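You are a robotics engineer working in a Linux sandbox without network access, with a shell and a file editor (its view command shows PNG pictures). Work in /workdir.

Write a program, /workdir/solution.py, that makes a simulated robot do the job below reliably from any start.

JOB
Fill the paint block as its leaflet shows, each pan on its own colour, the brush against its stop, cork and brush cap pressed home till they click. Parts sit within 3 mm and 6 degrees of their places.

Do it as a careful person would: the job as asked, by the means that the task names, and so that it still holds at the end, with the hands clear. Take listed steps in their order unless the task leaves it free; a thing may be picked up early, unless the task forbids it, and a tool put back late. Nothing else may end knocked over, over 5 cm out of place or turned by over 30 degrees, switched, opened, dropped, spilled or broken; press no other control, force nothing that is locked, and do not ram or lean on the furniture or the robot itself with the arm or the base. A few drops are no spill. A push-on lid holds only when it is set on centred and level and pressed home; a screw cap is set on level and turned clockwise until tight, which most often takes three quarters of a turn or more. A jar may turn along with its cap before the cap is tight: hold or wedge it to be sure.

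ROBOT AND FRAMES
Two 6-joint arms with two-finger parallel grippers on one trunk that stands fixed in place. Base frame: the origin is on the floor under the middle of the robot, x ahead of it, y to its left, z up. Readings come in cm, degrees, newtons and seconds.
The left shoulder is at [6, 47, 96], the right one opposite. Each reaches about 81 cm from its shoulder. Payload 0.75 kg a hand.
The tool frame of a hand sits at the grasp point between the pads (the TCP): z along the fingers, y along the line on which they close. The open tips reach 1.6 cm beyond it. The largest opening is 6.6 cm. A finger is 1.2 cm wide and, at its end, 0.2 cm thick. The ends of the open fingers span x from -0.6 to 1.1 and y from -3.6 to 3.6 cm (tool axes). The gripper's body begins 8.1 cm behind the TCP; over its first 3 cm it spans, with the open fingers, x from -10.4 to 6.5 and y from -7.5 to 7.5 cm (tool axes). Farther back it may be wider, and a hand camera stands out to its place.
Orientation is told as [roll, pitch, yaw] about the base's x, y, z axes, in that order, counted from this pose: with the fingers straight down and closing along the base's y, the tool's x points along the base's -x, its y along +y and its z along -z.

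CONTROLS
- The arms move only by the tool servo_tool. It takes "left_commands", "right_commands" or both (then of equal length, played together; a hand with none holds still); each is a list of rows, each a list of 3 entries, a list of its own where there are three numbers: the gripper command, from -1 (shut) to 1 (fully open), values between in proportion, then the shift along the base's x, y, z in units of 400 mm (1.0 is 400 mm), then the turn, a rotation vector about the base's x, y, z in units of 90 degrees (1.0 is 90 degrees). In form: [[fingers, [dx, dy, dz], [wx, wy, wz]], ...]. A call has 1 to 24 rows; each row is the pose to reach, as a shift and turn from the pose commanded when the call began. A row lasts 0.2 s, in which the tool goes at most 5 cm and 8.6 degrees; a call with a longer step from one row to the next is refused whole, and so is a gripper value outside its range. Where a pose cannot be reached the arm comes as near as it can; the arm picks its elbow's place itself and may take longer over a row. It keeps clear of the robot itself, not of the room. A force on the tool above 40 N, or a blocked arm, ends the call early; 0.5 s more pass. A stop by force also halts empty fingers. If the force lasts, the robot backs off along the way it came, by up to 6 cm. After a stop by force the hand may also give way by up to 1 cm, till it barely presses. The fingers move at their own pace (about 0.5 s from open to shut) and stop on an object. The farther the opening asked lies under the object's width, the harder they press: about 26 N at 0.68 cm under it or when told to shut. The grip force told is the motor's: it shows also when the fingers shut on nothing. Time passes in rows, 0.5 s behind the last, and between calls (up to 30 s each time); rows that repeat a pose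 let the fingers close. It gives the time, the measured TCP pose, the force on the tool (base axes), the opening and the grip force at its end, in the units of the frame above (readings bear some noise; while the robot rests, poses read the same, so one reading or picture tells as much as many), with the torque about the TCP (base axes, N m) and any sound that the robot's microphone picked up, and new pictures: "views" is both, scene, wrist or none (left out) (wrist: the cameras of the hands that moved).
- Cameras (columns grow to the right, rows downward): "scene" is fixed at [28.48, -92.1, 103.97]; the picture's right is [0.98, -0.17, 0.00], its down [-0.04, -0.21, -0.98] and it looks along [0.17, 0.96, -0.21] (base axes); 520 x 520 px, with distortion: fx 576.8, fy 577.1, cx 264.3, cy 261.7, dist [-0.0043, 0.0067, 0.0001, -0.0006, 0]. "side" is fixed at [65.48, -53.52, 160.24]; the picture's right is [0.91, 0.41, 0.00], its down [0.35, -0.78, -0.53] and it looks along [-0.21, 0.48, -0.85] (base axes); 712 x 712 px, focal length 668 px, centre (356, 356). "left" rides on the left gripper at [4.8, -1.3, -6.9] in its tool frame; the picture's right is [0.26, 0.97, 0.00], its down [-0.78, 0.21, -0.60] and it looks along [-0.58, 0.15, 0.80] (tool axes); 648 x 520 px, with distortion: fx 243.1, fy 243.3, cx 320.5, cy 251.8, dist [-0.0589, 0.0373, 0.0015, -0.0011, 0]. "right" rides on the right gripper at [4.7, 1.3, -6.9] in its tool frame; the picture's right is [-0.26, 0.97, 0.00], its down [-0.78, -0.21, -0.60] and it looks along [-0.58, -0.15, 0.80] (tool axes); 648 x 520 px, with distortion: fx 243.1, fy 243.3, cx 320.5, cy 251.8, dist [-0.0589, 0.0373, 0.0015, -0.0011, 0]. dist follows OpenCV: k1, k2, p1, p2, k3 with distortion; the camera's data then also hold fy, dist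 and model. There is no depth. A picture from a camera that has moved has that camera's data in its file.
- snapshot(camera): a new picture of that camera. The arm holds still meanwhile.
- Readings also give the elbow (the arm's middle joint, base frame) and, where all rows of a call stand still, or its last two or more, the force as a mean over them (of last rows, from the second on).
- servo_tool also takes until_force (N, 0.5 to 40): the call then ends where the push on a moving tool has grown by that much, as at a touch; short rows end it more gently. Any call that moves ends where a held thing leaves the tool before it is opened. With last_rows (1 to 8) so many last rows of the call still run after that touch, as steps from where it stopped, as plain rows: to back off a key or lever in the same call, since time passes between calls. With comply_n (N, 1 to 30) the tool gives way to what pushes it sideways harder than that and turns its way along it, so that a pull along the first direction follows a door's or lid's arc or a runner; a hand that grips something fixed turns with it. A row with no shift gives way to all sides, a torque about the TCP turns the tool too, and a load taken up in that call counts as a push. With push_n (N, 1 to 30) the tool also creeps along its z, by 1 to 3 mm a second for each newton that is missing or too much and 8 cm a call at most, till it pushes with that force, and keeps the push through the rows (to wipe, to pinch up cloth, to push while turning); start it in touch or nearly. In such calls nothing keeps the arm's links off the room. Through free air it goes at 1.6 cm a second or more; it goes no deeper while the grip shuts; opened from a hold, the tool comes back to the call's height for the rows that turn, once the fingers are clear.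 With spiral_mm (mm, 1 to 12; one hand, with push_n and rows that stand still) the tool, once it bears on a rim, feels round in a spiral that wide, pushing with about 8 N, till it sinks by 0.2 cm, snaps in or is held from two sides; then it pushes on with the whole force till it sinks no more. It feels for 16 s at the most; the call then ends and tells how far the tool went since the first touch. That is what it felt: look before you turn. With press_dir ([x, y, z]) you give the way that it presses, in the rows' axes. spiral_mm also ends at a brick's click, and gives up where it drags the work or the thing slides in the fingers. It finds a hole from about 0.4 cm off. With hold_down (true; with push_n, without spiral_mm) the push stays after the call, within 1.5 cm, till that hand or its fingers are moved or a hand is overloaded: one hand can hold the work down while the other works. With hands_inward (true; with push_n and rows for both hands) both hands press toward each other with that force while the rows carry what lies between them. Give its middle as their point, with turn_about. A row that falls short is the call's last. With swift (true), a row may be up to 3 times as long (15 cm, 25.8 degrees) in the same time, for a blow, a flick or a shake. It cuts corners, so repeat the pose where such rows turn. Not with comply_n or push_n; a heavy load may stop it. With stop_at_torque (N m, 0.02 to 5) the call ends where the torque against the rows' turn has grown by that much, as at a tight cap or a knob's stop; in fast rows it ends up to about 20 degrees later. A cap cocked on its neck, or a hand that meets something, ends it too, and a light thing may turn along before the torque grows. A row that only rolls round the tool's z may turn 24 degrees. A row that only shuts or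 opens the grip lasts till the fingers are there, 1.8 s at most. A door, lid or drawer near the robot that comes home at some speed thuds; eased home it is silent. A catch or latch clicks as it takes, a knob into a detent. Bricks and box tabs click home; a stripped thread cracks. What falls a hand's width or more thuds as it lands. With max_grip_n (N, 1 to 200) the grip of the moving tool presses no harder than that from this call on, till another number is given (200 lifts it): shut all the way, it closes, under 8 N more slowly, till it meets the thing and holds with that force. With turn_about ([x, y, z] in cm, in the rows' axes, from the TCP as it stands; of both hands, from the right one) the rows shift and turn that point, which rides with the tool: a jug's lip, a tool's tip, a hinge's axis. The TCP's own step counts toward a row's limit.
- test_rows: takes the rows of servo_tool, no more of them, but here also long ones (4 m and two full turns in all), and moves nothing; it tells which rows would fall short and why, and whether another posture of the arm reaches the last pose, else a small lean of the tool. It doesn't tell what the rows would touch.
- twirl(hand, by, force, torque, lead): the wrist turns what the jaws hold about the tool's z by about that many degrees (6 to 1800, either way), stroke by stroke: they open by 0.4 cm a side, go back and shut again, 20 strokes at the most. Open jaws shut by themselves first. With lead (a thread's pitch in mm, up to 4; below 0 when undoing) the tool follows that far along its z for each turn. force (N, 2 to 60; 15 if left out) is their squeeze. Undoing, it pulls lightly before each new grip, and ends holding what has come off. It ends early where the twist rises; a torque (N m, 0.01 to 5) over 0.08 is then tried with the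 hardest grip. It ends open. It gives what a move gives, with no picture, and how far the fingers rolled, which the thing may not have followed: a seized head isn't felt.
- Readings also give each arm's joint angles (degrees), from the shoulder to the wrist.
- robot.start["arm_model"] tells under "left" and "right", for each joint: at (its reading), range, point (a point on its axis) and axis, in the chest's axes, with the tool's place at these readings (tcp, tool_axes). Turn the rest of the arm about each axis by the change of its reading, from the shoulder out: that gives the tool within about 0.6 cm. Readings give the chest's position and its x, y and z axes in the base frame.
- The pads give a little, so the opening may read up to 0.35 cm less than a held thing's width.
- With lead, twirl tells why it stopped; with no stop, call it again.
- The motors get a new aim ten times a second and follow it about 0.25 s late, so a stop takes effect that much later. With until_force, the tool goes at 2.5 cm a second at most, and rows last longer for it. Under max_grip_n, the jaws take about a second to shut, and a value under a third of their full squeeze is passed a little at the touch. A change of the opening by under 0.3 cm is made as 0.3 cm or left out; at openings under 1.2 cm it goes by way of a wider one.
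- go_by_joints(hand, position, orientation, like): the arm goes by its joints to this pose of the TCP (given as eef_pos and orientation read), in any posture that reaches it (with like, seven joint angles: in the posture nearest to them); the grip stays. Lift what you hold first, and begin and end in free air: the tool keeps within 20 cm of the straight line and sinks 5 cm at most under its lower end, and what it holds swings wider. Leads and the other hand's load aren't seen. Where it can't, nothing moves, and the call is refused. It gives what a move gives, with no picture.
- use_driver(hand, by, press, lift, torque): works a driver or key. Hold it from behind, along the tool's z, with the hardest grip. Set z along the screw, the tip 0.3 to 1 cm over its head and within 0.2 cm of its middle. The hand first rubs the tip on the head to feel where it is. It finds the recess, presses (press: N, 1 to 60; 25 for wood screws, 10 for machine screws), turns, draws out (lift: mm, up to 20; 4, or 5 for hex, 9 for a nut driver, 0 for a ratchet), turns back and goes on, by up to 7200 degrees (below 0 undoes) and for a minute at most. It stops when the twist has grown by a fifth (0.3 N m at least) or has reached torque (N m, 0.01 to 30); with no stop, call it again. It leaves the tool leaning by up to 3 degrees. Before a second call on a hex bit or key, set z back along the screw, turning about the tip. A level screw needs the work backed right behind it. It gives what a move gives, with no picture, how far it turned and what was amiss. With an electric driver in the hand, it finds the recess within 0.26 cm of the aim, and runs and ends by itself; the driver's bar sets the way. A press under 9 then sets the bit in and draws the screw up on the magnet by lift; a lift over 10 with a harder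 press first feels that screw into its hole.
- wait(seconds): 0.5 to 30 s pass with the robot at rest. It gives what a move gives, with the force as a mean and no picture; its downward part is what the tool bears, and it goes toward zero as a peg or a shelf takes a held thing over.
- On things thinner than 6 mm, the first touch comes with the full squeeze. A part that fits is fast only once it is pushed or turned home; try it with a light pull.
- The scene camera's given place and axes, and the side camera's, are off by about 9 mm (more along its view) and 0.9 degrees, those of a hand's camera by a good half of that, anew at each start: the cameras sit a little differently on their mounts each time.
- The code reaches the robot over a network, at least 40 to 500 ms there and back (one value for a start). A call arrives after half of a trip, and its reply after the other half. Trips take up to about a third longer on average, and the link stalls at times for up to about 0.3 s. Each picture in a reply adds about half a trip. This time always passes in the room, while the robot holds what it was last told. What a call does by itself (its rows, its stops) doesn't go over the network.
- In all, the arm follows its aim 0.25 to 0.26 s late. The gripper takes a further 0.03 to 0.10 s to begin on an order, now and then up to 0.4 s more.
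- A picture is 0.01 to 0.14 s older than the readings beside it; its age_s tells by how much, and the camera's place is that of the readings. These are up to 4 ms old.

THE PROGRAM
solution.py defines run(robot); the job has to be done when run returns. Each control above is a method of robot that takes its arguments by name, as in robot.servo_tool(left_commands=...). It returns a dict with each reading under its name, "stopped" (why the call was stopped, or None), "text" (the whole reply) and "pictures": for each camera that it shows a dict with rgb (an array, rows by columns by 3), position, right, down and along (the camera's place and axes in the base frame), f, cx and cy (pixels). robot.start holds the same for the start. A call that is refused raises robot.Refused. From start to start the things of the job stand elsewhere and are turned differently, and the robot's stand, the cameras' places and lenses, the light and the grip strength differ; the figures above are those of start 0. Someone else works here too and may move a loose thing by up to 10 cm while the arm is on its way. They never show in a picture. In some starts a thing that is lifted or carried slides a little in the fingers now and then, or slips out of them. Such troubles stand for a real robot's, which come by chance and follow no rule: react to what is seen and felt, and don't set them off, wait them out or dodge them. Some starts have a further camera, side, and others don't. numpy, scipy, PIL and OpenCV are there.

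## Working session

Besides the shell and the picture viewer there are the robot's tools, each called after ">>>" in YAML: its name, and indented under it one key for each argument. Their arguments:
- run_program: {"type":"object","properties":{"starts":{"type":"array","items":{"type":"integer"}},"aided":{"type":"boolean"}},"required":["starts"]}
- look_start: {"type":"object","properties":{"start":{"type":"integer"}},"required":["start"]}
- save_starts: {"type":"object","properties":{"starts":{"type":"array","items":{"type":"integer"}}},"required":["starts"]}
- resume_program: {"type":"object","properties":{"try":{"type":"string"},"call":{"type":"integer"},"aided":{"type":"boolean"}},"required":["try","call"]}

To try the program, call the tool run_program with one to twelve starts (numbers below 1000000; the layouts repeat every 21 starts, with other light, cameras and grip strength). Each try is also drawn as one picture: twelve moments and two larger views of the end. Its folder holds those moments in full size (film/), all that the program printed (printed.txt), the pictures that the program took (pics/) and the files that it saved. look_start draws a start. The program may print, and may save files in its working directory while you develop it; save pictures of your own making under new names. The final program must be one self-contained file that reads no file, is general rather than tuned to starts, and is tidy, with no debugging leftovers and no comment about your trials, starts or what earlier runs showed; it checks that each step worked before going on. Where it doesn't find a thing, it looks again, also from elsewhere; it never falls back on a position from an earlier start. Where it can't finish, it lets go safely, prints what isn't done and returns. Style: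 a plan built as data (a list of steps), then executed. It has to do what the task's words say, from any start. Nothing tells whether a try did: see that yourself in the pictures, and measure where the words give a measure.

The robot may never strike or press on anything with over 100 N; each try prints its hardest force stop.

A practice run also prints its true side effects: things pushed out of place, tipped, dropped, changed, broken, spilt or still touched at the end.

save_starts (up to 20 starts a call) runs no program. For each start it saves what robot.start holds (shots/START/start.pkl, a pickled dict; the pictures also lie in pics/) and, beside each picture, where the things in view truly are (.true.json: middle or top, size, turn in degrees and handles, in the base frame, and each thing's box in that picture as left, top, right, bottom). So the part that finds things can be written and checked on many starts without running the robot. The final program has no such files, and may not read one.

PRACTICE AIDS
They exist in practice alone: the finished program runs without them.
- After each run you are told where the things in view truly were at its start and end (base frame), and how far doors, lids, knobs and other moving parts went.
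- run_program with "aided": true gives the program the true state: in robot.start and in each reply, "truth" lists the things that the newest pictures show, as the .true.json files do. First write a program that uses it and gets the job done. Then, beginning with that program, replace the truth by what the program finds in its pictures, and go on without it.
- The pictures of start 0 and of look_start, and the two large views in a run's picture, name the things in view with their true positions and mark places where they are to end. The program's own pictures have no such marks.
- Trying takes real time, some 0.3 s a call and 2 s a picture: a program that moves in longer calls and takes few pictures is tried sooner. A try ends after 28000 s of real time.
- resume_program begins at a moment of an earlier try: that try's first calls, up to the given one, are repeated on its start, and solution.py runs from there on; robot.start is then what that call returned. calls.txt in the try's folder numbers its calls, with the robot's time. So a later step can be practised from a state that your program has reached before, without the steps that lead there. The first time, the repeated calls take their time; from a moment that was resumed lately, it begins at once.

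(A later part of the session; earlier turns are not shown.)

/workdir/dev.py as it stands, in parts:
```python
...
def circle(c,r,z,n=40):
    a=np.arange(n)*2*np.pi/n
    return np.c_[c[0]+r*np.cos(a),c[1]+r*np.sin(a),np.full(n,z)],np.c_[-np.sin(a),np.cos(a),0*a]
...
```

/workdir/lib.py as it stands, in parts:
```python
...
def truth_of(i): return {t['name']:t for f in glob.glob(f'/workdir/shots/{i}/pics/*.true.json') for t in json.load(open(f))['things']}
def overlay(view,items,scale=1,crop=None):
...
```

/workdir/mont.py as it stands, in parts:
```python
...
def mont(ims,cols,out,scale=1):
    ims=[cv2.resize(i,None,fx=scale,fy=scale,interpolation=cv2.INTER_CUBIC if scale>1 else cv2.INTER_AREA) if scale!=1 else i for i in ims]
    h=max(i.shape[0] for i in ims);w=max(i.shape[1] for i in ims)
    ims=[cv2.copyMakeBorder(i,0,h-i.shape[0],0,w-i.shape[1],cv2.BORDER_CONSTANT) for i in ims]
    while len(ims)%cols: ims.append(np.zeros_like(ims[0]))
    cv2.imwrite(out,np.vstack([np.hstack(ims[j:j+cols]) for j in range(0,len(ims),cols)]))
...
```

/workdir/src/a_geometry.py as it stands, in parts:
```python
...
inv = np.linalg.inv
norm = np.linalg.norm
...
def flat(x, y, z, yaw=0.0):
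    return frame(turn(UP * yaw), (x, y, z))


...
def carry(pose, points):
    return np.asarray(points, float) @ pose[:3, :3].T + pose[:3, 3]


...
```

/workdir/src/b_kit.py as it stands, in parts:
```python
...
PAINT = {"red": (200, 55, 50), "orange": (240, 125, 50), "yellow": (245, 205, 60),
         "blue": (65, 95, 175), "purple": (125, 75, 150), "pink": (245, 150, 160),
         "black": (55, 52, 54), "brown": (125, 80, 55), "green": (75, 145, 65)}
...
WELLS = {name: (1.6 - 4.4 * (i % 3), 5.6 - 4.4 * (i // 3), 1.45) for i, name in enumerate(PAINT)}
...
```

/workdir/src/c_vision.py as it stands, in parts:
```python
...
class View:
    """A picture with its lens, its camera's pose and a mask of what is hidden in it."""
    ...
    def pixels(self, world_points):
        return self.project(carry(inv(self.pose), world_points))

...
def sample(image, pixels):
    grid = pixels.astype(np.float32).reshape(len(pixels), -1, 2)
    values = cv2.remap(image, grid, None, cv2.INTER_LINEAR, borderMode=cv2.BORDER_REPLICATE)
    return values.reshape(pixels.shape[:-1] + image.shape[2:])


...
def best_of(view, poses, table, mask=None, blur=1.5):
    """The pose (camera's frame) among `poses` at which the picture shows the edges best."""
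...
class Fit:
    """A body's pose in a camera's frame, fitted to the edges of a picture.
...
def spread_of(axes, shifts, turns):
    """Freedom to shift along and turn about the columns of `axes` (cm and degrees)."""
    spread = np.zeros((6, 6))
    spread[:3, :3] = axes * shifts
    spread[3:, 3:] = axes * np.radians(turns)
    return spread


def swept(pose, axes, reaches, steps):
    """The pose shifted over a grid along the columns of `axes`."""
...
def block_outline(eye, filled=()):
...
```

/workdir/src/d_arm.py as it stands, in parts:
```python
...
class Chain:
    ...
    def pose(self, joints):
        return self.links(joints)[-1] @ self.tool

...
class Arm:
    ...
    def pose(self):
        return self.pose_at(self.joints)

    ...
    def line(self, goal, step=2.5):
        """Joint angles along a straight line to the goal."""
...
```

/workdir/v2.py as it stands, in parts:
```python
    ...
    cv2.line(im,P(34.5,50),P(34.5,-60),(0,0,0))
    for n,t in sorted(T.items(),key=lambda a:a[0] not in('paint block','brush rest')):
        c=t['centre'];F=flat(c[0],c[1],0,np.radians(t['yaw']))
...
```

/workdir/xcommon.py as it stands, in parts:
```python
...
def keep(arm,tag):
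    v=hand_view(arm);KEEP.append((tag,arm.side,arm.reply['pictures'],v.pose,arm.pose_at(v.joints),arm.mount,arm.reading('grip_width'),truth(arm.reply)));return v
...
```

```bash
cd /workdir && cat xcommon.py x1.py x3.py x4.py lib.py build.py mont.py
```

```text
import pickle
np.set_printoptions(precision=2,suppress=True,linewidth=200)
def dg(x): return np.r_[x[:3],np.degrees(x[3:])]
def tpose(arm,p,tilt,yaw=None,roll=0):
    az=heading(np.array(p)-arm.chain.shoulder) if yaw is None else np.radians(yaw)
    return frame(turn(UP*az)@turn([0,-np.radians(tilt),0])@FINGERS_DOWN,p)
def need(arm,p,yaw=None,D=59.0):
    for t in range(70):
        U=tpose(arm,p,t,yaw)
        if arm.stretch(U)<D:
            q=arm.joints_for(U)
            if q is not None and q[1]<np.radians(66.5):return t
    return 99
def goj(arm,T,**kw):
    q=arm.joints_for(T);n=int(np.ceil(np.degrees(abs(q-arm.joints).max())/4))+1
    return arm.follow([arm.joints+(q-arm.joints)*k/n for k in range(1,n+1)],**kw)
def see_block(S,arm,wide=False,filled=(),mask=None,v=None):
    v=v or hand_view(arm);e=inv(v.pose)@S.block;s0=e
    ol=lambda eye:block_outline(eye,filled)
    if wide:
        c=np.array([frame(turn(np.radians([a,b,c])))@e for a in np.arange(-8,8.1,1) for b in np.arange(-8,8.1,1) for c in (-6,-3,0,3,6)])
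        s0=best_of(v,c,ol(inv(e)[:3,3]),blur=2.5,mask=mask)
    else:
        s0=best_of(v,swept(e,e[:3,:2],[1.2,1.2],[.15,.15]),ol(inv(e)[:3,3]),mask=mask)
    f=Fit(v,ol,s0,spread_of(np.eye(3),[2]*3,[5]*3),[10,8,6,4,3,2,2] if wide else [5,4,3,2,2],mask=mask)
    chi=S.update(arm,v,f) if f.share>.6 else -1
    print(arm.side,'block',round(f.share,2),f.count,'chi',round(chi,1),S.place[:2],np.degrees(S.place[2]).round(2))
    return v,f
def truth(r): return {t['name']:t for t in r.get('truth',[])}
def notes(r): return [l for l in r['text'].split('\n') if not l.startswith(('t:','left_','right_','chest','right joints','left joints','truth'))],r['stopped']
def setup(robot):
    T=truth(robot.start);b=T['paint block']
    arms=[Arm(robot,s) for s in('left','right')]
    S=Survey(arms,[*b['centre'][:2],np.radians(b['yaw'])])
    for arm,sg in zip(arms,(1,-1)):
        for k,(dx,dy,z,t) in enumerate([(-10,6,92,10),(-12,12,86,30),(-8,2,85,0),(-14,-2,88,20)]):
            p=[S.place[0]+dx,S.place[1]+sg*dy,z]
            goj(arm,tpose(arm,p,max(t,need(arm,p))),views='wrist',rest=2)
            if k==0:
                arm.mount,sh=find_mount(arm,View(arm.reply['pictures'][arm.side]));print('mount',sh,dg(gap(arm.drawn_mount,arm.mount)))
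            see_block(S,arm,wide=k<2)
        print(dg(np.r_[0,0,0,arm.errors[:6]])[3:],dg(arm.errors[6:12]),dg(arm.errors[12:]))
        goj(arm,tpose(arm,[36,sg*32,92],10))
    return T,arms,S
def settle(arm,G,n=4,tol=.03,quiet=False):
    for i in range(n):
        e=gap(arm.pose,G)
        if not quiet:print('   err',dg(e))
        if norm(e[:2])<tol and abs(e[2])<2*tol:break
        arm.move(G)
    return gap(arm.pose,G)
TIP=np.array([.25,0,1.6])
def tipat(arm,p,t,yaw=None): return tpose(arm,p,t,yaw)@frame(origin=-TIP)
def tip(arm): return carry(arm.pose,TIP)
KEEP=[]
def keep(arm,tag):
    v=hand_view(arm);KEEP.append((tag,arm.side,arm.reply['pictures'],v.pose,arm.pose_at(v.joints),arm.mount,arm.reading('grip_width'),truth(arm.reply)));return v
def lift(arm,h,**kw): return arm.move(shifted(arm.pose,UP*h),1.5,**kw)
def over(arm,G,h,**kw):
    z=max(arm.pose[2,3],84)
    if arm.pose[2,3]<83: lift(arm,z-arm.pose[2,3])
    goj(arm,shifted(G,UP*max(h+1,83.5-G[2,3])))
    arm.move(shifted(G,UP*h),1,**kw)
def see_round(v,name,P,spread,sweep=None,sunk=0):
    C=inv(v.pose);e=C@P;ol=lambda eye:round_outline(name,eye,sunk);sp=np.kron(np.eye(2),C[:3,:3])@spread
    s0=best_of(v,swept(e,C[:3,:3]@sweep[0],sweep[1],[.1]*len(sweep[1])),ol(inv(e)[:3,3])) if sweep else None
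    f=Fit(v,ol,e,sp,[5,3,2,2],s0);return v.pose@f.pose,f
def tilt_of(P): return np.degrees(angle_between(P[:3,2],UP))
def run(robot):
    T,(L,R),S=setup(robot)
    rng=np.random.default_rng(0)
    p=np.array([50,10,81.]);t=need(L,p)+4
    goj(L,tpose(L,p+[0,0,3],t))
    for k in range(8):
        G=tpose(L,p+rng.uniform(-.4,.4,3)+[0,0,1-k*.3],t);print('target',k)
        print('  final',dg(settle(L,G,5)),np.degrees(L.sag))
    B=S.block
    a,b=carry(B,[[*WELLS['black'][:2],0],[*WELLS['purple'][:2],0]])
    yaw=np.degrees(heading(b-a))-90;p=(a+b)/2;t=need(L,p,yaw)+1;print(yaw,t)
    G=tpose(L,p,t,yaw);G=G@frame(origin=(-.25,0,-1.6))
    L.width=6.2
    goj(L,shifted(G,UP*3),views='wrist');see_block(S,L)
    a,b=carry(S.block,[[*WELLS['black'][:2],0],[*WELLS['purple'][:2],0]]);p=(a+b)/2
    G=tpose(L,p,t,yaw)@frame(origin=(-.25,0,-1.6))
    L.move(shifted(G,UP*1),1);settle(L,shifted(G,UP*.6),3,.05)
    L.move(shifted(G,-UP*.3),.5);print(dg(gap(L.pose,shifted(G,-UP*.3))),L.reading('contact_force'))
    print('grip',L.grip(0,views='both'),notes(L.reply),L.reading('contact_force'))
    P=L.pose
    for k in range(1,5):
        U=shifted(P,np.array([-2.5*k,0,0]));ok=L.move(U,.7)
        print(ok,dg(gap(L.pose,U)),L.reading('contact_force'),L.reading('grip_width'),notes(L.reply))
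    U=nudged(U,np.array([0,0,0,0,0,.2]));L.move(U,.7,views='both');print(dg(gap(L.pose,U)),L.reading('contact_force'),L.reading('torque'),truth(L.reply).get('paint block'))
    L.grip(5.5);L.move(shifted(L.pose,UP*6),views='both');print(truth(L.reply).get('paint block'))
    # commanded pose after a touch
    p=np.array([46,20,79.]);goj(L,tpose(L,p+[0,0,6],10));L.grip(0)
    for uf in (3,6,12):
        L.move(tpose(L,p,10));settle(L,tpose(L,p,10),2,.05,True)
        a0=L.chain.pose(L.aim)
        ok=L.move(tpose(L,p-[0,0,6],10),.5,until_force=uf)
        print('touch',uf,ok,notes(L.reply),'tip',carry(L.pose,[.25,0,1.6]),L.reading('contact_force'))
        q=L.joints.copy();a1=L.chain.pose(L.aim)
        L.follow([L.joints]);print('  still',carry(L.pose,[.25,0,1.6]),L.reading('contact_force'),L.reading('mean force'))
        sag=L.sag.copy();U=tpose(L,p,10);L.move(U,1);print('  back',dg(gap(L.pose,U)),np.degrees(sag),np.degrees(L.sag))
    L.move(shifted(L.pose,UP*10))
def run(robot):
    T,(L,R),S=setup(robot)
    off=np.r_[S.place[:2]-T['paint block']['centre'][:2],0];print('off',off)
    filled=[]
    def pick(arm,name,h,t,w,yaw=None):
        p=np.array(T[name]['centre'])+off;p[2]=h
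        t=max(t,need(arm,p,yaw));G=tipat(arm,p,t,yaw);arm.width=w
        over(arm,G,4.5 if 'pot' not in name else 5.5,views='wrist');keep(arm,name+' hover')
        arm.move(shifted(G,UP*1.),1);arm.move(G,.5,views='wrist');keep(arm,name+' around')
        print(name,'tilt',t,'at grasp',dg(gap(arm.pose,G)))
        print('  grip',arm.grip(0),arm.reading('finger_force'));held=inv(arm.pose)@frame(origin=[p[0],p[1],74]);held[:3,3]-=held[:3,:3][:,1]*0;
        print('  held',held[:3,3]);held[1,3]=0
        lift(arm,6,views='both');keep(arm,name+' held');print('  ',arm.reading('grip_width'),truth(arm.reply).get(name))
        return held,t
    def put(arm,name,well,held,t,mode,err=(0,0)):
        def goal():
            p=carry(S.block,[*WELLS[well][:2],0]);Rr=tpose(arm,p,t)[:3,:3]
            return frame(Rr,p-Rr@held[:3,3]+[*err,0])
        over(arm,goal(),1.5,views='wrist');S.loosen(.3)
        v=keep(arm,name+' over')
        pts=carry(inv(arm.mount)@held,np.vstack([ring(16)*(WELLS[well][2]+.2)+UP*z for z in(0,4.3 if well=='pot' else 1.8)]))
        see_block(S,arm,filled=filled,mask=v.cover([pts]),v=v)
        G=goal();arm.move(shifted(G,UP*.6),.5);print('  pre',dg(gap(shifted(G,UP*.6),arm.pose)))
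        def st(tag):print('  ',tag,(carry(inv(S.block),(arm.pose@held)[:3,3])-[*WELLS[well][:2],0]),arm.reading('contact_force'),notes(arm.reply)[0])
        ok=arm.move(shifted(G,-UP*1.),.3,until_force=4);st('down')
        if mode=='spiral':
            arm.note(robot.servo_tool(**{arm.side+'_commands':[[-1,[0,0,0],[0,0,0]]]*3},push_n=6,spiral_mm=5,press_dir=[0,0,-1]));arm.aim=arm.joints+arm.sag;st('spiral')
        arm.grip(2*WELLS[well][2]+.7);lift(arm,5,views='both');keep(arm,name+' placed')
        tr=truth(arm.reply);b=tr['paint block'];B=flat(*b['centre'][:2],75.6,np.radians(b['yaw']))
        print('  truth',carry(inv(B),tr[name]['centre'])-[*WELLS[well][:2],0],tr[name]['tilt'],tr[name]['foot_top_z'],b['centre'],b['yaw']);filled.append(well)
    for c,mode,err in(('green','',(0,0)),('pink','spiral',(.2,.1)),('brown','',(0,0)),('purple','spiral',(-.15,.25))):
        p=carry(S.block,[*WELLS[c][:2],.5]);t=need(L,p)
        held,t=pick(L,c+' paint pan',74.75,t,4.6)
        put(L,c+' paint pan',c,held,t,mode,err)
    lift(L,5);goj(L,tpose(L,[36,32,92],10))
    for n,w,h in(('white mixing dish','dish',74.9),('teal water pot','pot',77.)):
        t=need(R,carry(S.block,[*WELLS[w][:2],.5]))
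        held,t=pick(R,n,h,t,6.6);put(R,n,w,held,t,'spiral')
    for n,h,w in(('cork stopper',75.3,6.),('pocket brush',74.9,3),('brass brush cap',74.3,3)):
        yaw=None if 'cork' in n else (T[n]['yaw']+90+90)%180-90
        if yaw is not None and yaw<-45:yaw+=180
        held,t=pick(R,n,h,0,w,yaw)
        R.move(shifted(R.pose,-UP*7),.5,until_force=4);R.grip(w);lift(R,5,views='both');keep(R,n+' back');print(truth(R.reply).get(n))
    pickle.dump(KEEP,open('keep.pkl','wb'))
def run(robot):
    T,(L,R),S=setup(robot);rng=np.random.default_rng(0);I=np.eye(3)
    import io,contextlib
    def quiet(f,*a,**k):
        with contextlib.redirect_stdout(io.StringIO()):return f(*a,**k)
    for arm,name,full,wells,n,rad0,H,gh,modes in((L,'green','green paint pan',['green','pink','brown','purple'],21,1.4,1.6,.95,['C6','C9','B']),(R,'dish','white mixing dish',['dish'],6,2.4,1.8,1.,['C4','C6']),(R,'pot','teal water pot',['pot'],6,2.,4.2,2.,['C4','C6'])):
      P=flat(*T[full]['centre'][:2],74)
      for trial in range(n):
        well=wells[trial%len(wells)];mode=modes[trial%len(modes)];th=float(mode[1:] or 0)
        W=carry(S.block,[*WELLS[well][:2],0]);t=max(need(arm,W+[0,0,.5])+th+3,need(arm,P[:3,3]+[0,0,1.2])+2)
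        arm.width=min(6.6,2*rad0+1.6)
        G=tipat(arm,P[:3,3]+UP*gh,t)
        if trial==0:
            over(arm,G,H+1.5,views='wrist');v=hand_view(arm);P,f=see_round(v,name,P,spread_of(I,[1,1,.05],[.5,.5,.01]),(I[:,:2],[1,1]));G=tipat(arm,P[:3,3]+UP*gh,t)
        else: arm.move(shifted(G,UP*(H+.5)))
        arm.move(shifted(G,UP*(H-gh+.3)),.6);arm.move(G,.4)
        w=arm.grip(0)
        if w<2:print('missed');break
        held=inv(arm.pose)@frame(origin=P[:3,3]);held[1,3]=0
        def goal(lean=0):
            p=carry(S.block,[*WELLS[well][:2],0]);Rr=tpose(arm,p,t)[:3,:3]
            Rr=swing(Rr@held[:3,2],UP)@Rr
            Rr=turn(Rr[:,1]*np.radians(lean))@Rr
            return frame(Rr,p-Rr@held[:3,3])
        lift(arm,2.2 if trial else 4.5)
        if not trial:arm.move(shifted(goal(th),UP*3))
        arm.move(shifted(goal(th),UP*1.3),1,views='wrist');v=hand_view(arm);S.loosen(.3)
        pts=carry(inv(arm.mount)@held,np.vstack([ring(16)*(rad0+.2)+UP*z for z in(0,H+.2)]))
        quiet(see_block,S,arm,mask=v.cover([pts]),v=v,filled=[] if name!='pot' else ['dish']);tool=arm.pose_at(v.joints)
        Q,f=see_round(v,name,tool@held,spread_of(tool[:3,:3],[.3,.06,.15],[1.5,8,1.5]),(tool[:3,[0,2]],[.4,.4]))
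        log=f"{trial} {mode} {well} t{t} inhand {f.share:.2f} tilt {truth(arm.reply)[full]['tilt']}/{tilt_of(Q):.1f}";held=inv(tool)@Q
        G=goal();rad=unit(np.r_[W[:2]-arm.chain.shoulder[:2],0]);tan=np.cross(UP,rad)
        def st(tag):
            nonlocal log
            p=np.array([rad,tan,UP])@((arm.pose@held)[:3,3]-carry(S.block,[*WELLS[well][:2],0]));log+=f" | {tag} {p} {arm.reading('contact_force')[2]}";return p
        def path(poses):
            out=[arm.joints]
            for U in poses:out.append(arm.joints_for(U,out[-1]))
            return out[1:]
        if mode[0]=='C':
            G8=goal(th);low=rad0*np.sin(np.radians(th));arm.move(shifted(G8,UP*(.3+low)-rad*.3),.3);st('pre')
            arm.follow(path([shifted(G8,UP*z+rad*x) for x,z in zip(np.interp(range(9),[0,3,8],[-.3,-.28,.12]),np.interp(range(9),[0,3,8],[.2+low,-.05,-.45]))]));p=st('slide')
            arm.move(shifted(G,-UP*.65),.3);p=st('level')
        else:
            arm.move(shifted(G,UP*.35),.3);p=st('pre')
            arm.move(shifted(G,-UP*.15),.25);p=st('down')
            base=arm.aim.copy();base[1]+=np.radians(.3);aims=[]
            for i in range(22):
                a=base.copy();env=min(1,(22-i)/4);a[4]+=np.radians(1.1)*env*(-1)**(i//1);a[0]+=np.radians(.45)*np.sin(2*np.pi*i/22)-p[1]/60;aims.append(a)
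            aims.append(base);o=arm.chain.pose(arm.aim)
            arm.note(robot.servo_tool(**{arm.side+'_commands':[[-1,list(s[:3]/40),list(s[3:]/(np.pi/2))] for s in [gap(o,arm.chain.pose(a)) for a in aims]]}));arm.aim=base;p=st('wiggle')
        arm.grip(min(6.6,2*rad0+1.3));lift(arm,H+1,views='wrist')
        for k in range(3):
            v=hand_view(arm);S.loosen(.3)
            P=flat(*W[:2],74.9);pts=carry(inv(v.pose)@P,np.vstack([ring(16)*(rad0+.5)+UP*z for z in(0,H+.4)]))
            quiet(see_block,S,arm,mask=v.cover([pts]),v=v,filled=[] if name!='pot' else ['dish']);P=flat(*carry(S.block,[*WELLS[well][:2],0])[:2],74.9)
            P,f=see_round(v,name,P,spread_of(I,[.3,.3,.3],[10,10,.01]),(I,[.8,.8,.8]),1);tr=truth(arm.reply)[full]
            log+=f"\n     => {tr['centre'][2]} {tr['tilt']} seen {f.share:.2f} {carry(inv(S.block),P[:3,3])-[*WELLS[well][:2],0]} {tilt_of(P):.1f}"
            if tr['tilt']<3:break
            high=-unit(P[:3,2]*[1,1,0]);arm.grip(0)
            top=carry(P,UP*H)+high*(rad0*.5 if name=='green' else rad0-.15);U=tipat(arm,top,t)
            arm.move(shifted(U,UP*.8));arm.move(shifted(U,-UP*.6-high*.4),.2);arm.width=2*rad0+1.3;lift(arm,2.5,views='wrist')
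        print(log)
      lift(arm,5)
      if arm is L:goj(L,tpose(L,[36,32,92],10))
import glob,pickle,json,time,sys
for _f in sorted(glob.glob('/workdir/src/*.py')):
    exec(compile(open(_f).read(),_f,'exec'))
from mont import mont
np.set_printoptions(precision=2,suppress=True,linewidth=200)
def dg(x): return np.r_[x[:3],np.degrees(x[3:])]
def truth_of(i): return {t['name']:t for f in glob.glob(f'/workdir/shots/{i}/pics/*.true.json') for t in json.load(open(f))['things']}
def overlay(view,items,scale=1,crop=None):
    im=np.clip(view.rgb,0,255).astype(np.uint8)[:,:,::-1]
    x0,y0,x1,y1=crop or (0,0,im.shape[1],im.shape[0])
    x0=max(0,int(x0));y0=max(0,int(y0))
    im=cv2.resize(im[y0:int(y1),x0:int(x1)],None,fx=scale,fy=scale,interpolation=cv2.INTER_CUBIC)
    for pose,table,col in items:
        px=view.project(carry(pose,table[:,:3]))
        for u in px[view.clear(px)]: cv2.circle(im,tuple(np.round((u-[x0,y0]+.5)*scale-.5).astype(int)),1,col,-1)
    return im
import sys,glob
parts=[open(f).read().rstrip('\n') for f in sorted(glob.glob('/workdir/src/*.py'))]
if len(sys.argv)>1:
    parts+= [open(f).read() for f in sys.argv[1:]]
open('/workdir/solution.py','w').write('\n\n\n'.join(parts).rstrip('\n')+'\n')
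import sys,cv2,numpy as np
def mont(ims,cols,out,scale=1):
    ims=[cv2.resize(i,None,fx=scale,fy=scale,interpolation=cv2.INTER_CUBIC if scale>1 else cv2.INTER_AREA) if scale!=1 else i for i in ims]
    h=max(i.shape[0] for i in ims);w=max(i.shape[1] for i in ims)
    ims=[cv2.copyMakeBorder(i,0,h-i.shape[0],0,w-i.shape[1],cv2.BORDER_CONSTANT) for i in ims]
    while len(ims)%cols: ims.append(np.zeros_like(ims[0]))
    cv2.imwrite(out,np.vstack([np.hstack(ims[j:j+cols]) for j in range(0,len(ims),cols)]))
if __name__=='__main__':
    out=sys.argv[1];cols=int(sys.argv[2]);sc=float(sys.argv[3])
    ims=[]
    for f in sys.argv[4:]:
        im=cv2.imread(f);cv2.putText(im,f.split('/')[-1][:-4],(5,20),0,.6,(0,0,255),2);ims.append(im)
    mont(ims,cols,out,sc)
```

View /workdir/start0/pics/000_side.png

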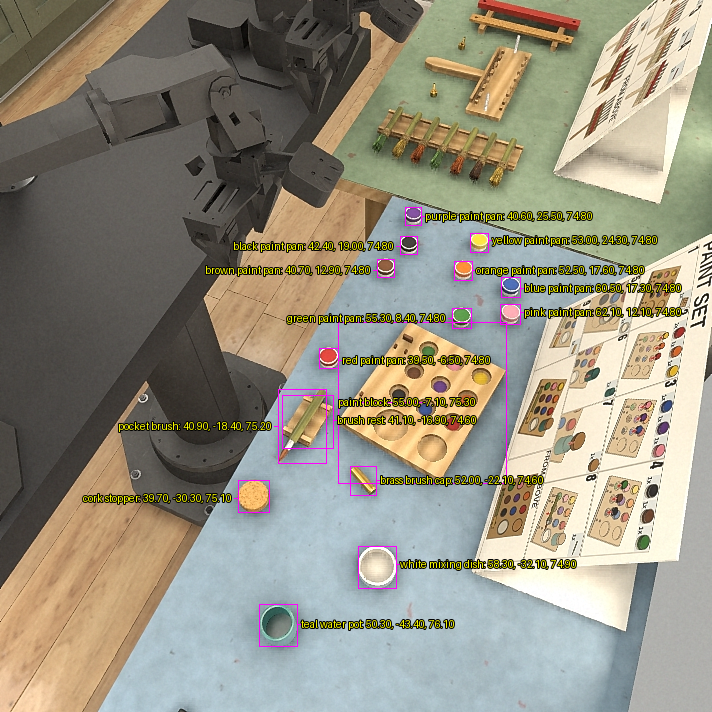

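View /workdir/start0/pics/000_scene.png

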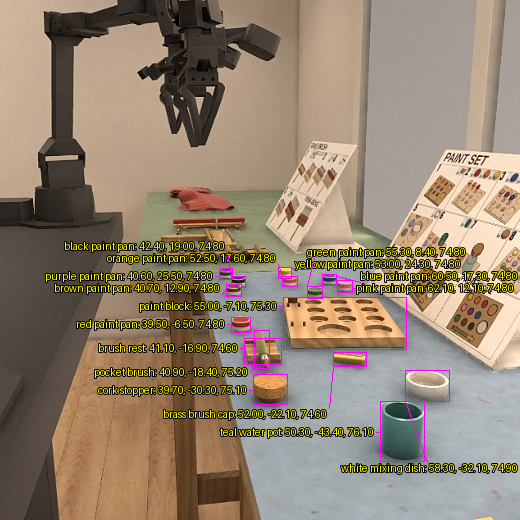

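```bash
cd /workdir && cat > maps.py <<'E'
from lib import *
ims=[]
for i in range(21):
    T=truth_of(i)
    for j in (i+21,):
        if j<40: T={**truth_of(j),**T}
    im=np.full((260,520,3),255,np.uint8);s=5
    P=lambda p:(int((46-p[1])*s),int((84-p[0])*s))
    for sg in(1,-1):
        for r in (60,66,72): cv2.circle(im,P((6,47*sg)),r*s,(210,210,210),1)
    for n,t in T.items():
        c=t['centre'];y=np.radians(t.get('yaw',0));F=flat(c[0],c[1],0,y)
        def box(hx,hy,col): cv2.polylines(im,[np.array([P(p) for p in carry(F,[[-hx,-hy,0],[hx,-hy,0],[hx,hy,0],[-hx,hy,0]])])],True,col,1)
        if n=='paint block':
            box(10,8.2,(0,100,200))
            for w,(x,yy,r) in WELLS.items(): cv2.circle(im,P(carry(F,[x,yy,0])),int(r*s),PAINT.get(w,(0,0,0))[::-1],1)
            cv2.line(im,P(carry(F,[-7,-6.6,0])),P(carry(F,[7,-6.6,0])),(0,0,0),1)
        elif 'pan' in n: cv2.circle(im,P(c),7,PAINT[n.split()[0]][::-1],-1)
        elif 'dish' in n: cv2.circle(im,P(c),12,(0,0,0),1)
        elif 'pot' in n: cv2.circle(im,P(c),10,(150,150,0),-1)
        elif 'cork' in n: cv2.circle(im,P(c),10,(60,160,240),-1)
        elif n=='pocket brush': box(.65,6.3,(0,120,100))
        elif 'cap' in n: box(2.1,.65,(0,180,220))
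        elif 'rest' in n: box(t['size'][0]/2,t['size'][1]/2,(0,100,200))
        else:
            if i==0: print(n,t)
            box(t['size'][0]/2,t['size'][1]/2,(200,0,200))
    cv2.putText(im,str(i),(5,20),0,.6,(0,0,255),2);cv2.rectangle(im,(0,0),(519,259),(0,0,0),1)
    ims.append(im)
mont(ims,3,'my/maps.png')
print(truth_of(0).keys());print(truth_of(0)['pocket brush'],truth_of(0)['brush rest'],truth_of(0)['brass brush cap'])
E
python maps.py
```

```text
dict_keys(['paint block', 'yellow paint pan', 'orange paint pan', 'red paint pan', 'pink paint pan', 'purple paint pan', 'blue paint pan', 'green paint pan', 'brown paint pan', 'black paint pan', 'teal water pot', 'white mixing dish', 'pocket brush', 'cork stopper', 'brass brush cap', 'brush rest'])
{'name': 'pocket brush', 'centre': [40.9, -18.4, 75.2], 'size': [1.3, 1.3, 12.6], 'yaw': -4.0, 'tilt': 90, 'foot_top_z': [74.5, 76.0], 'box': [50, 106, 152, 146]} {'name': 'brush rest', 'centre': [41.1, -16.9, 74.6], 'size': [7.0, 4.4, 1.1], 'yaw': -94.0, 'tilt': 0, 'foot_top_z': [74.0, 75.1], 'box': [88, 103, 146, 153]} {'name': 'brass brush cap', 'centre': [52.0, -22.1, 74.6], 'size': [1.3, 1.3, 4.2], 'yaw': -27.0, 'tilt': 90, 'foot_top_z': [74.0, 75.3], 'box': [96, 177, 109, 185]}
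```

View /workdir/my/maps.png

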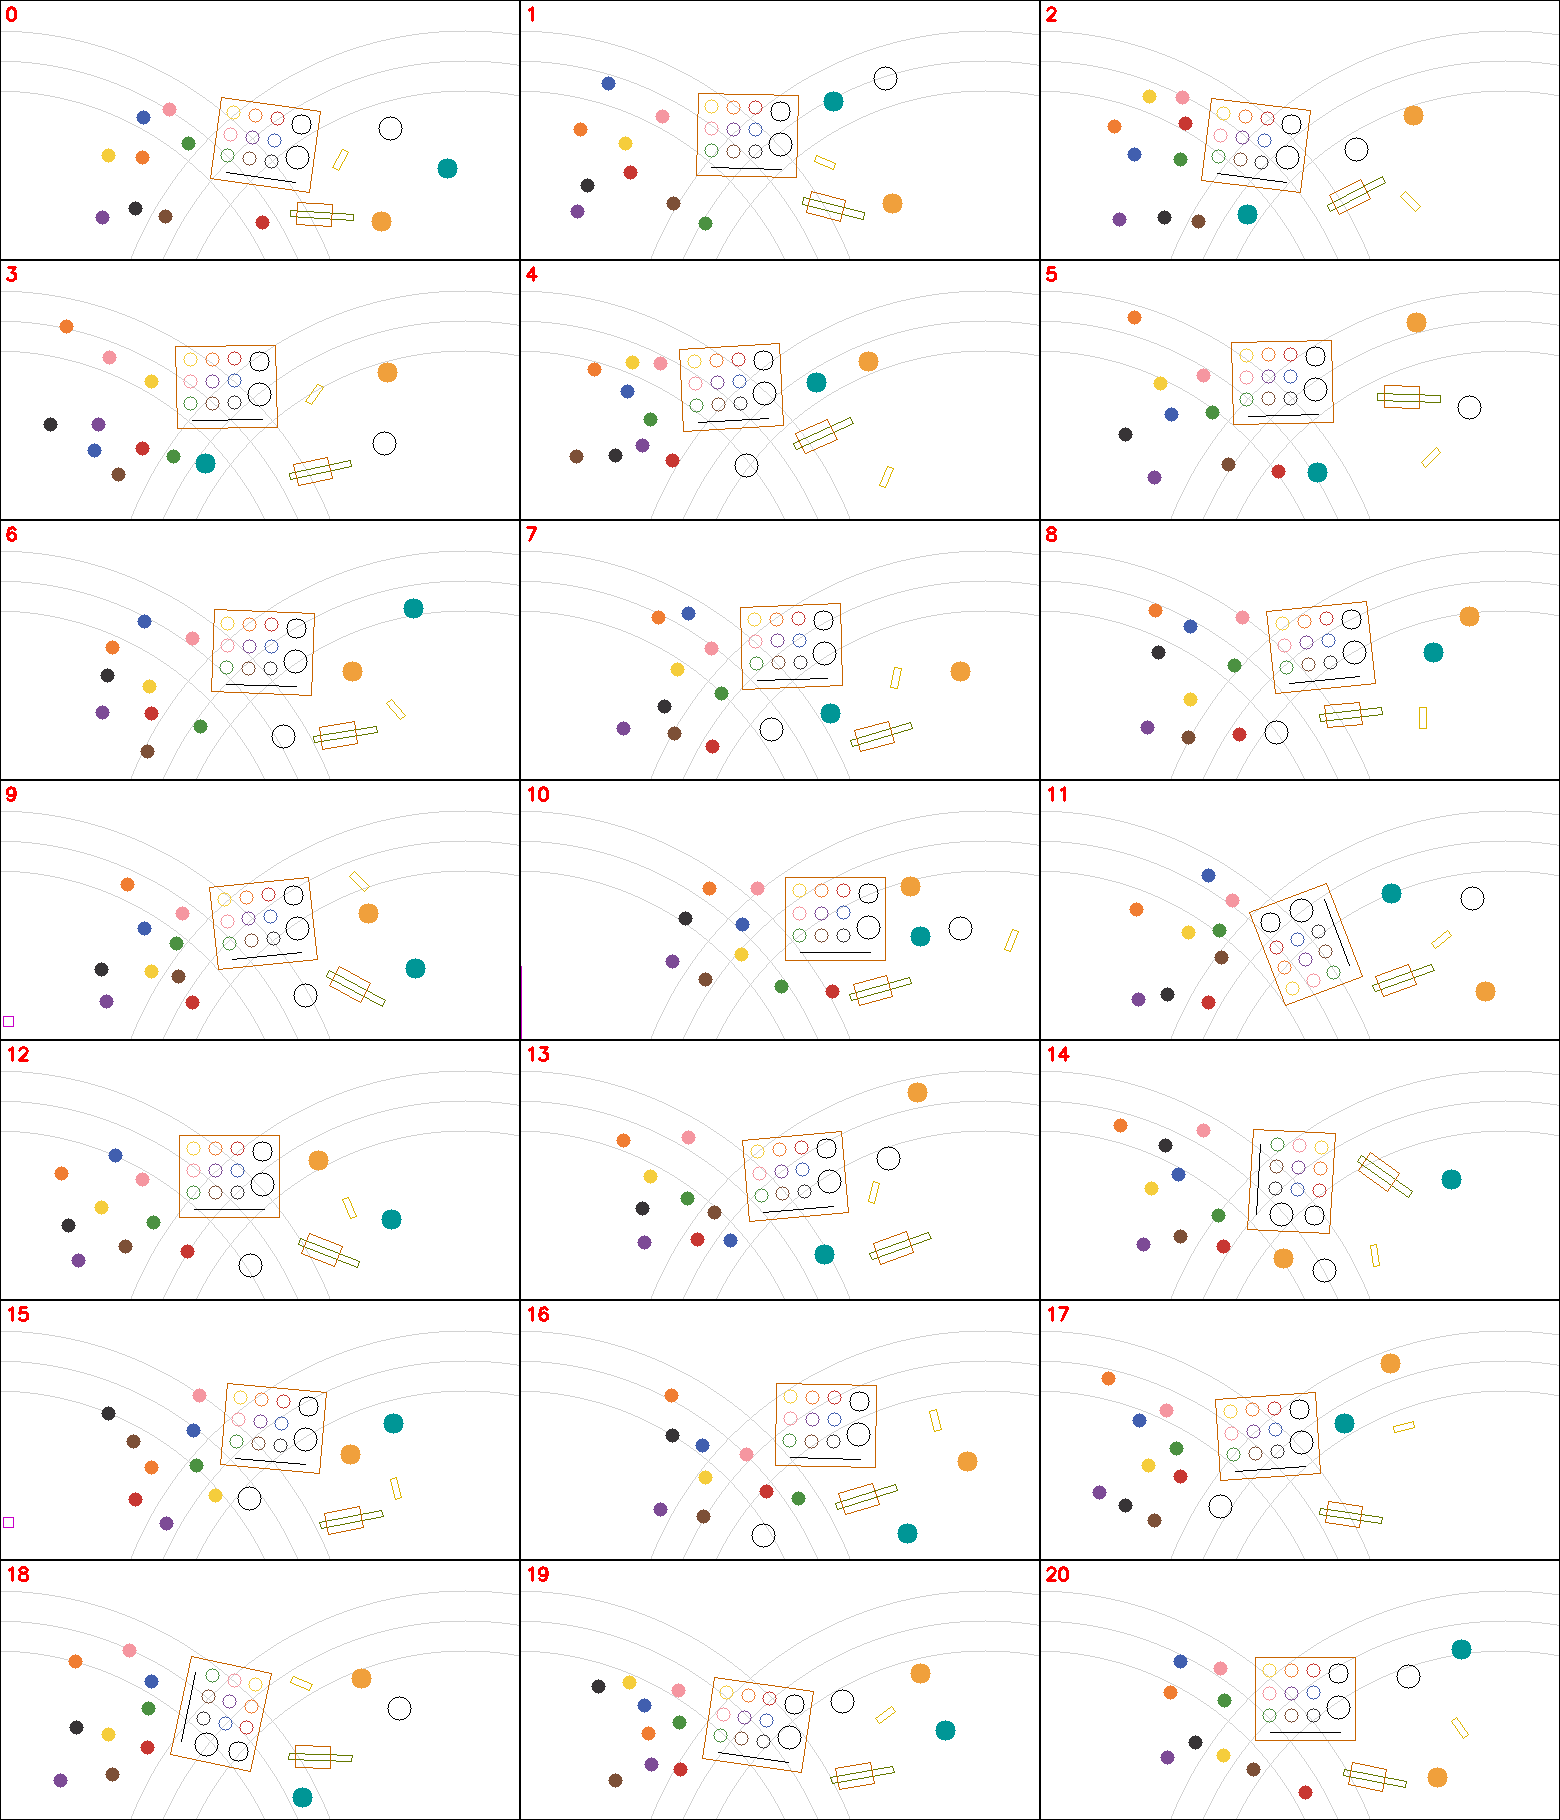

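```bash
cd /workdir && cat > g1.py <<'E'
from lib import *
K=pickle.load(open('runs/008_start19/keep.pkl','rb'))
for i,k in enumerate(K): print(i,k[0],k[1],k[3][:3,3],k[6])
E
python g1.py; ls runs runs/008_start19 | head -40
```

```text
0 green paint pan hover left [46.71 15.37 87.66] 4.61
1 green paint pan around left [46.7  15.3  83.27] 4.61
2 green paint pan held left [46.71 15.24 89.18] 2.66
3 green paint pan over left [44.5   7.53 86.36] 2.65
4 green paint pan placed left [44.41  7.66 89.75] 3.65
5 pink paint pan hover left [51.56 16.   87.01] 4.55
6 pink paint pan around left [51.62 15.97 82.18] 4.55
7 pink paint pan held left [51.5  16.05 88.02] 2.65
8 pink paint pan over left [47.81  7.89 85.18] 2.65
9 pink paint pan placed left [45.63  8.15 86.62] 3.65
10 brown paint pan hover left [34.21 28.21 86.73] 4.55
11 brown paint pan around left [33.93 28.25 82.32] 4.55
12 brown paint pan held left [33.77 28.37 88.55] 2.65
13 brown paint pan over left [43.19  4.33 85.17] 2.65
14 brown paint pan placed left [42.74  4.72 89.11] 3.65
15 purple paint pan hover left [36.65 22.22 85.72] 4.55
16 purple paint pan around left [36.39 22.47 81.15] 4.55
17 purple paint pan held left [36.1  22.7  87.32] 2.65
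18 purple paint pan over left [46.28  4.82 84.18] 2.65
19 purple paint pan placed left [44.43  3.63 86.58] 3.65
20 white mixing dish hover right [ 50.91 -20.    87.43] 6.59
21 white mixing dish around right [ 51.11 -20.11  83.5 ] 6.59
22 white mixing dish held right [ 51.17 -20.11  89.35] 4.65
23 white mixing dish over right [ 44.37 -10.54  86.48] 4.65
24 white mixing dish placed right [ 45.18 -12.19  88.52] 5.64
25 teal water pot hover right [ 44.24 -39.73  90.42] 6.59
26 teal water pot around right [ 43.98 -39.33  84.78] 6.59
27 teal water pot held right [ 44.03 -39.19  90.73] 3.86
28 teal water pot over right [ 49.68 -11.82  87.73] 3.86
29 teal water pot placed right [ 48.8  -12.35  89.4 ] 4.83
30 cork stopper hover right [ 56.37 -34.16  88.32] 6.03
31 cork stopper around right [ 56.16 -34.36  83.53] 6.03
32 cork stopper held right [ 56.07 -34.33  89.61] 3.84
33 cork stopper back right [ 56.   -34.36  94.13] 6.03
34 pocket brush hover right [ 40.8  -27.51  88.2 ] 3.02
35 pocket brush around right [ 40.75 -27.34  83.55] 3.02
36 pocket brush held right [ 40.79 -27.32  89.75] 1.16
37 pocket brush back right [ 40.49 -27.58  88.45] 2.95
38 brass brush cap hover right [ 48.8  -29.29  87.22] 2.95
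39 brass brush cap around right [ 49.06 -28.94  83.58] 2.95
40 brass brush cap held right [ 48.45 -29.18  88.65] 0.0
41 brass brush cap back right [ 48.33 -29.43  87.56] 3.0
runs:
003_start0
004_start1
004_start2
005_start3
006_start0
007_start19
008_start19
009_start19
010_start19
011_start19

runs/008_start19:
calls.txt
film
film.png
keep.pkl
pics
printed.txt
solution.py
```

```bash
cd /workdir && cat > g1.py <<'E'
from lib import *
K=pickle.load(open('runs/008_start19/keep.pkl','rb'))
def V(i):
    v=View(K[i][2][K[i][1]]);v.pose=K[i][3];return v
def ortho(v,F,lo,hi,z,s=.025):
    x,y=np.meshgrid(np.arange(lo[0],hi[0],s),np.arange(hi[1],lo[1],-s))
    px=v.pixels(carry(F,np.stack([x,y,np.full(x.shape,z)],-1)))
    im=np.clip(sample(v.rgb,px),0,255).astype(np.uint8)[:,:,::-1].copy()
    for X in range(int(np.ceil(lo[0])),int(hi[0])+1):
        u=int((X-lo[0])/s);cv2.line(im,(u,0),(u,10),(0,0,255),1);cv2.putText(im,str(X),(u+2,22),0,.4,(0,0,255),1)
    for Y in range(int(np.ceil(lo[1])),int(hi[1])+1):
        u=int((hi[1]-Y)/s);cv2.line(im,(0,u),(10,u),(0,0,255),1);cv2.putText(im,str(Y),(12,u+4),0,.4,(0,0,255),1)
    return im
if __name__=='__main__':
    T=truth_of(19);b=T['pocket brush'];c=T['brass brush cap'];print(b,c)
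    F=flat(*b['centre'][:2],0,np.radians(b['yaw']-90));G=flat(*c['centre'][:2],0,np.radians(c['yaw']))
    ims=[ortho(V(i),F,(-8,-2.5),(8,2.5),75.2) for i in(34,35)]+[ortho(V(36),F,(-8,-2.5),(8,2.5),81.3),ortho(V(37),F,(-8,-2.5),(8,2.5),75.2)]
    ims+=[ortho(V(i),G,(-8,-2.5),(8,2.5),74.65) for i in(38,39)]
    mont(ims,2,'my/g1.png')
E
python g1.py
```

```text
{'name': 'pocket brush', 'centre': [41.0, -22.5, 75.2], 'size': [1.3, 1.3, 12.6], 'yaw': 10.0, 'tilt': 90, 'foot_top_z': [74.5, 76.0], 'box': [-225, -14, -50, 49]} {'name': 'brass brush cap', 'centre': [53.0, -27.1, 74.6], 'size': [1.3, 1.3, 4.2], 'yaw': -53.0, 'tilt': 90, 'foot_top_z': [74.0, 75.3], 'box': [-125, 122, -65, 151]}
```

View /workdir/my/g1.png

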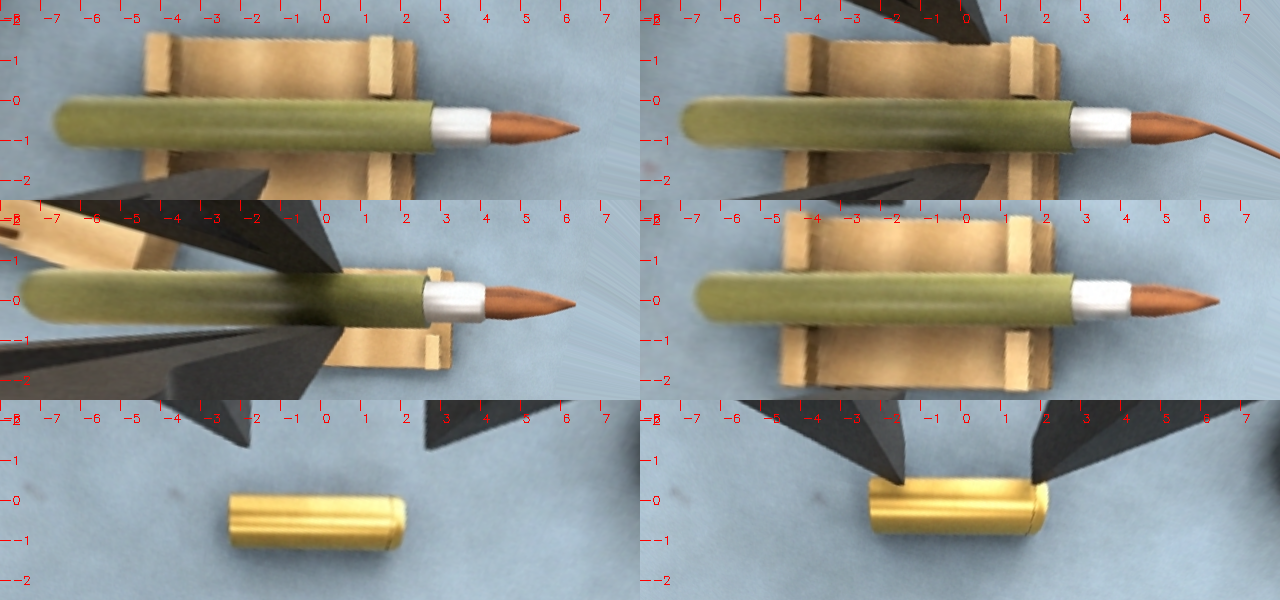

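```bash
cd /workdir && cat > g2.py <<'E'
from g1 import *
b=truth_of(19)['paint block'];B0=flat(*b['centre'][:2],75.6,np.radians(b['yaw']))
ims=[]
for i in(4,14,19,24):
    v=V(i);e=inv(v.pose)@B0;ol=lambda eye:block_outline(eye,['green','pink','brown','purple','dish'])
    s0=best_of(v,swept(e,e[:3,:2],[1.2,1.2],[.15,.15]),ol(inv(e)[:3,3]))
    f=Fit(v,ol,s0,spread_of(np.eye(3),[2]*3,[5]*3),[5,4,3,2,2]);B=v.pose@f.pose;print(i,f.share,inv(f.pose)[:3,3])
    ims+=[ortho(v,B,(-10.5,-9),(10.5,-4),z,.028) for z in(0,1.)]
mont(ims,2,'my/g1.png')
E
python g2.py
```

```text
4 0.5475409836065573 [-8.46 -7.75 14.16]
14 0.7408637873754153 [-5.32 -8.91 13.49]
19 0.75 [-4.69 -6.9  10.97]
24 0.7366666666666667 [10.78 -4.   12.91]
```

View /workdir/my/g1.png

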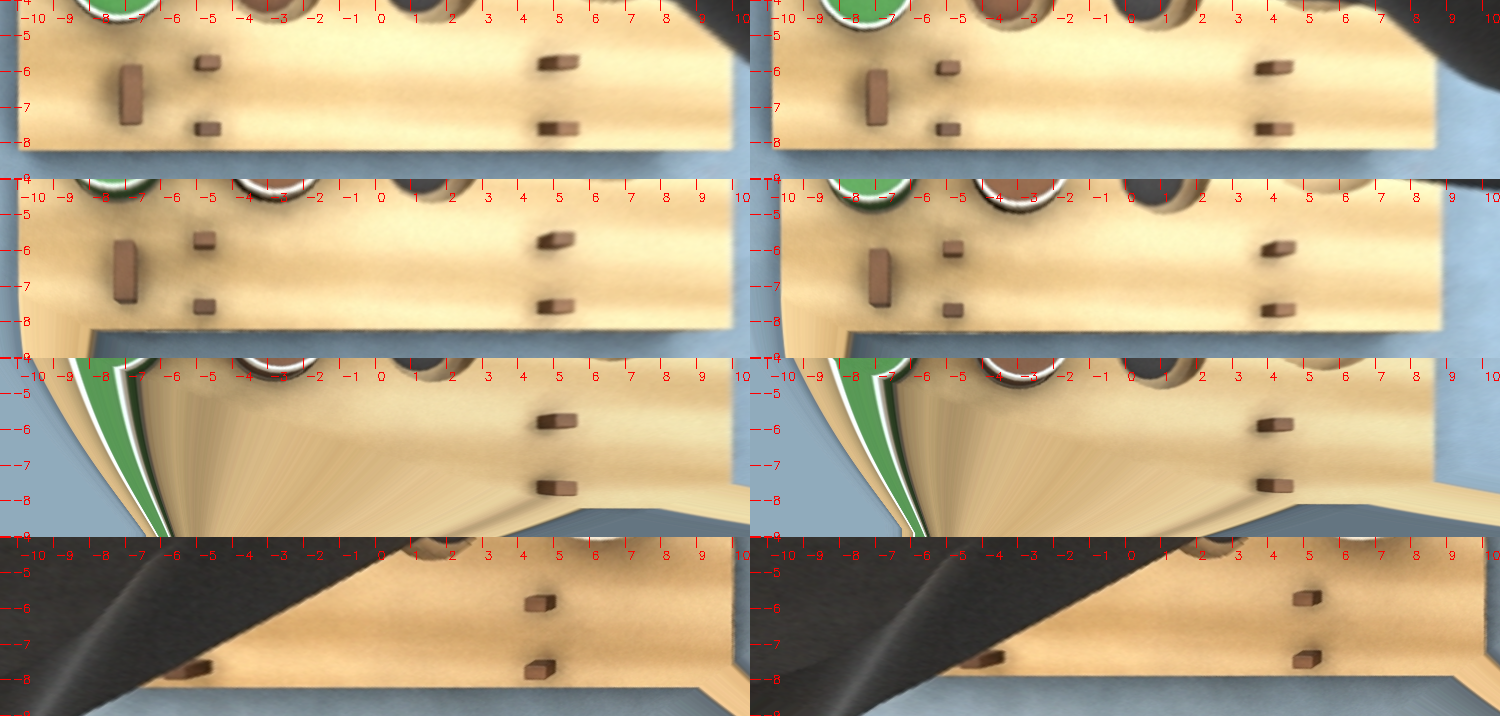

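```bash
cd /workdir
cat > g3.py <<'E'
from lib import *
ims=[]
for i in(0,1,7,11,16,20):
    s=pickle.load(open(f'shots/{i}/start.pkl','rb'));v=View(s['pictures']['scene']);c=truth_of(i)['cork stopper']['centre']
    u=v.pixels(np.array(c,float));d=norm(c-v.pose[:3,3]);print(d,v.focal[0]/d,v.pose[:3,3])
    ims.append(overlay(v,[],5,(u[0]-28,u[1]-22,u[0]+28,u[1]+22)))
mont(ims,6,'my/g1.png')
print(s['arm_model']['right']['range'])
E
python g3.py; grep -n -i "sound\|click" -r runs/*/printed.txt | head -5; head -c 1500 runs/011_start19/calls.txt
```

```text
69.12745691836204 8.34400722539508 [ 28.48 -92.1  103.97]
117.94264580718885 5.7087069345612464 [ -1.57  72.42 116.48]
124.28917651992067 4.145976459321132 [ 26.48  73.61 111.33]
67.34671558435497 9.131848445224968 [  0.74 -86.48 106.21]
117.61040855298481 4.8813706802265 [ 14.01  60.21 115.7 ]
116.76574197940079 4.384847741474759 [ 19.45  70.44 123.92]
[[-175.0, 175.0], [-104.0, 70.0], [0.0, 0.0], [2.0, 178.0], [-175.0, 175.0], [-105.0, 126.0], [-175.0, 175.0]]
1 3.3 s servo_tool
2 7.6 s servo_tool
3 12.5 s servo_tool
4 15.3 s servo_tool
5 19.5 s servo_tool
6 23.9 s servo_tool
7 28.4 s servo_tool
8 33.3 s servo_tool
9 36.3 s servo_tool
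10 39.8 s servo_tool
11 43.7 s servo_tool
12 45.3 s servo_tool
13 47.1 s servo_tool
14 48.6 s servo_tool
15 50.2 s servo_tool
16 51.6 s servo_tool
17 53.2 s servo_tool
18 54.5 s servo_tool
19 56.0 s servo_tool
20 58.7 s servo_tool
21 61.5 s servo_tool
22 63.2 s servo_tool
23 64.4 s servo_tool
24 66.1 s servo_tool
25 67.5 s servo_tool
26 69.0 s servo_tool
27 70.6 s servo_tool
28 71.8 s servo_tool
29 73.7 s servo_tool
30 75.2 s servo_tool
31 77.9 s servo_tool
32 81.5 s servo_tool
33 83.2 s servo_tool
34 84.4 s servo_tool
35 85.8 s servo_tool
36 87.2 s servo_tool
37 88.9 s servo_tool
38 90.5 s servo_tool
39 91.7 s servo_tool
40 94.0 s servo_tool
41 95.6 s servo_tool
42 97.2 s servo_tool
43 102.4 s servo_tool
44 104.0 s servo_tool
45 105.3 s servo_tool
46 107.0 s servo_tool
47 108.4 s servo_tool
48 109.8 s servo_tool
49 111.5 s servo_tool
50 112.7 s servo_tool
51 114.5 s servo_tool
52 116.3 s servo_tool
53 118.9 s servo_tool
54 121.8 s servo_tool
55 123.4 s servo_tool
56 124.6 s servo_tool
57 126.1 s servo_tool
58 127.6 s servo_tool
59 129.2 s servo_tool
60 130.9 s servo_tool
61 132.1 s servo_tool
62 134.1 s servo_tool
63 136.1 s servo_tool
64 138.7 s servo_tool
65 142.4 s servo_tool
66 143.8 s servo_tool
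67 145.0 s servo_tool
68 146.6 s servo_tool
69 148.0 s servo_tool
70 149.5 s servo_tool
71 151.1 s se
```

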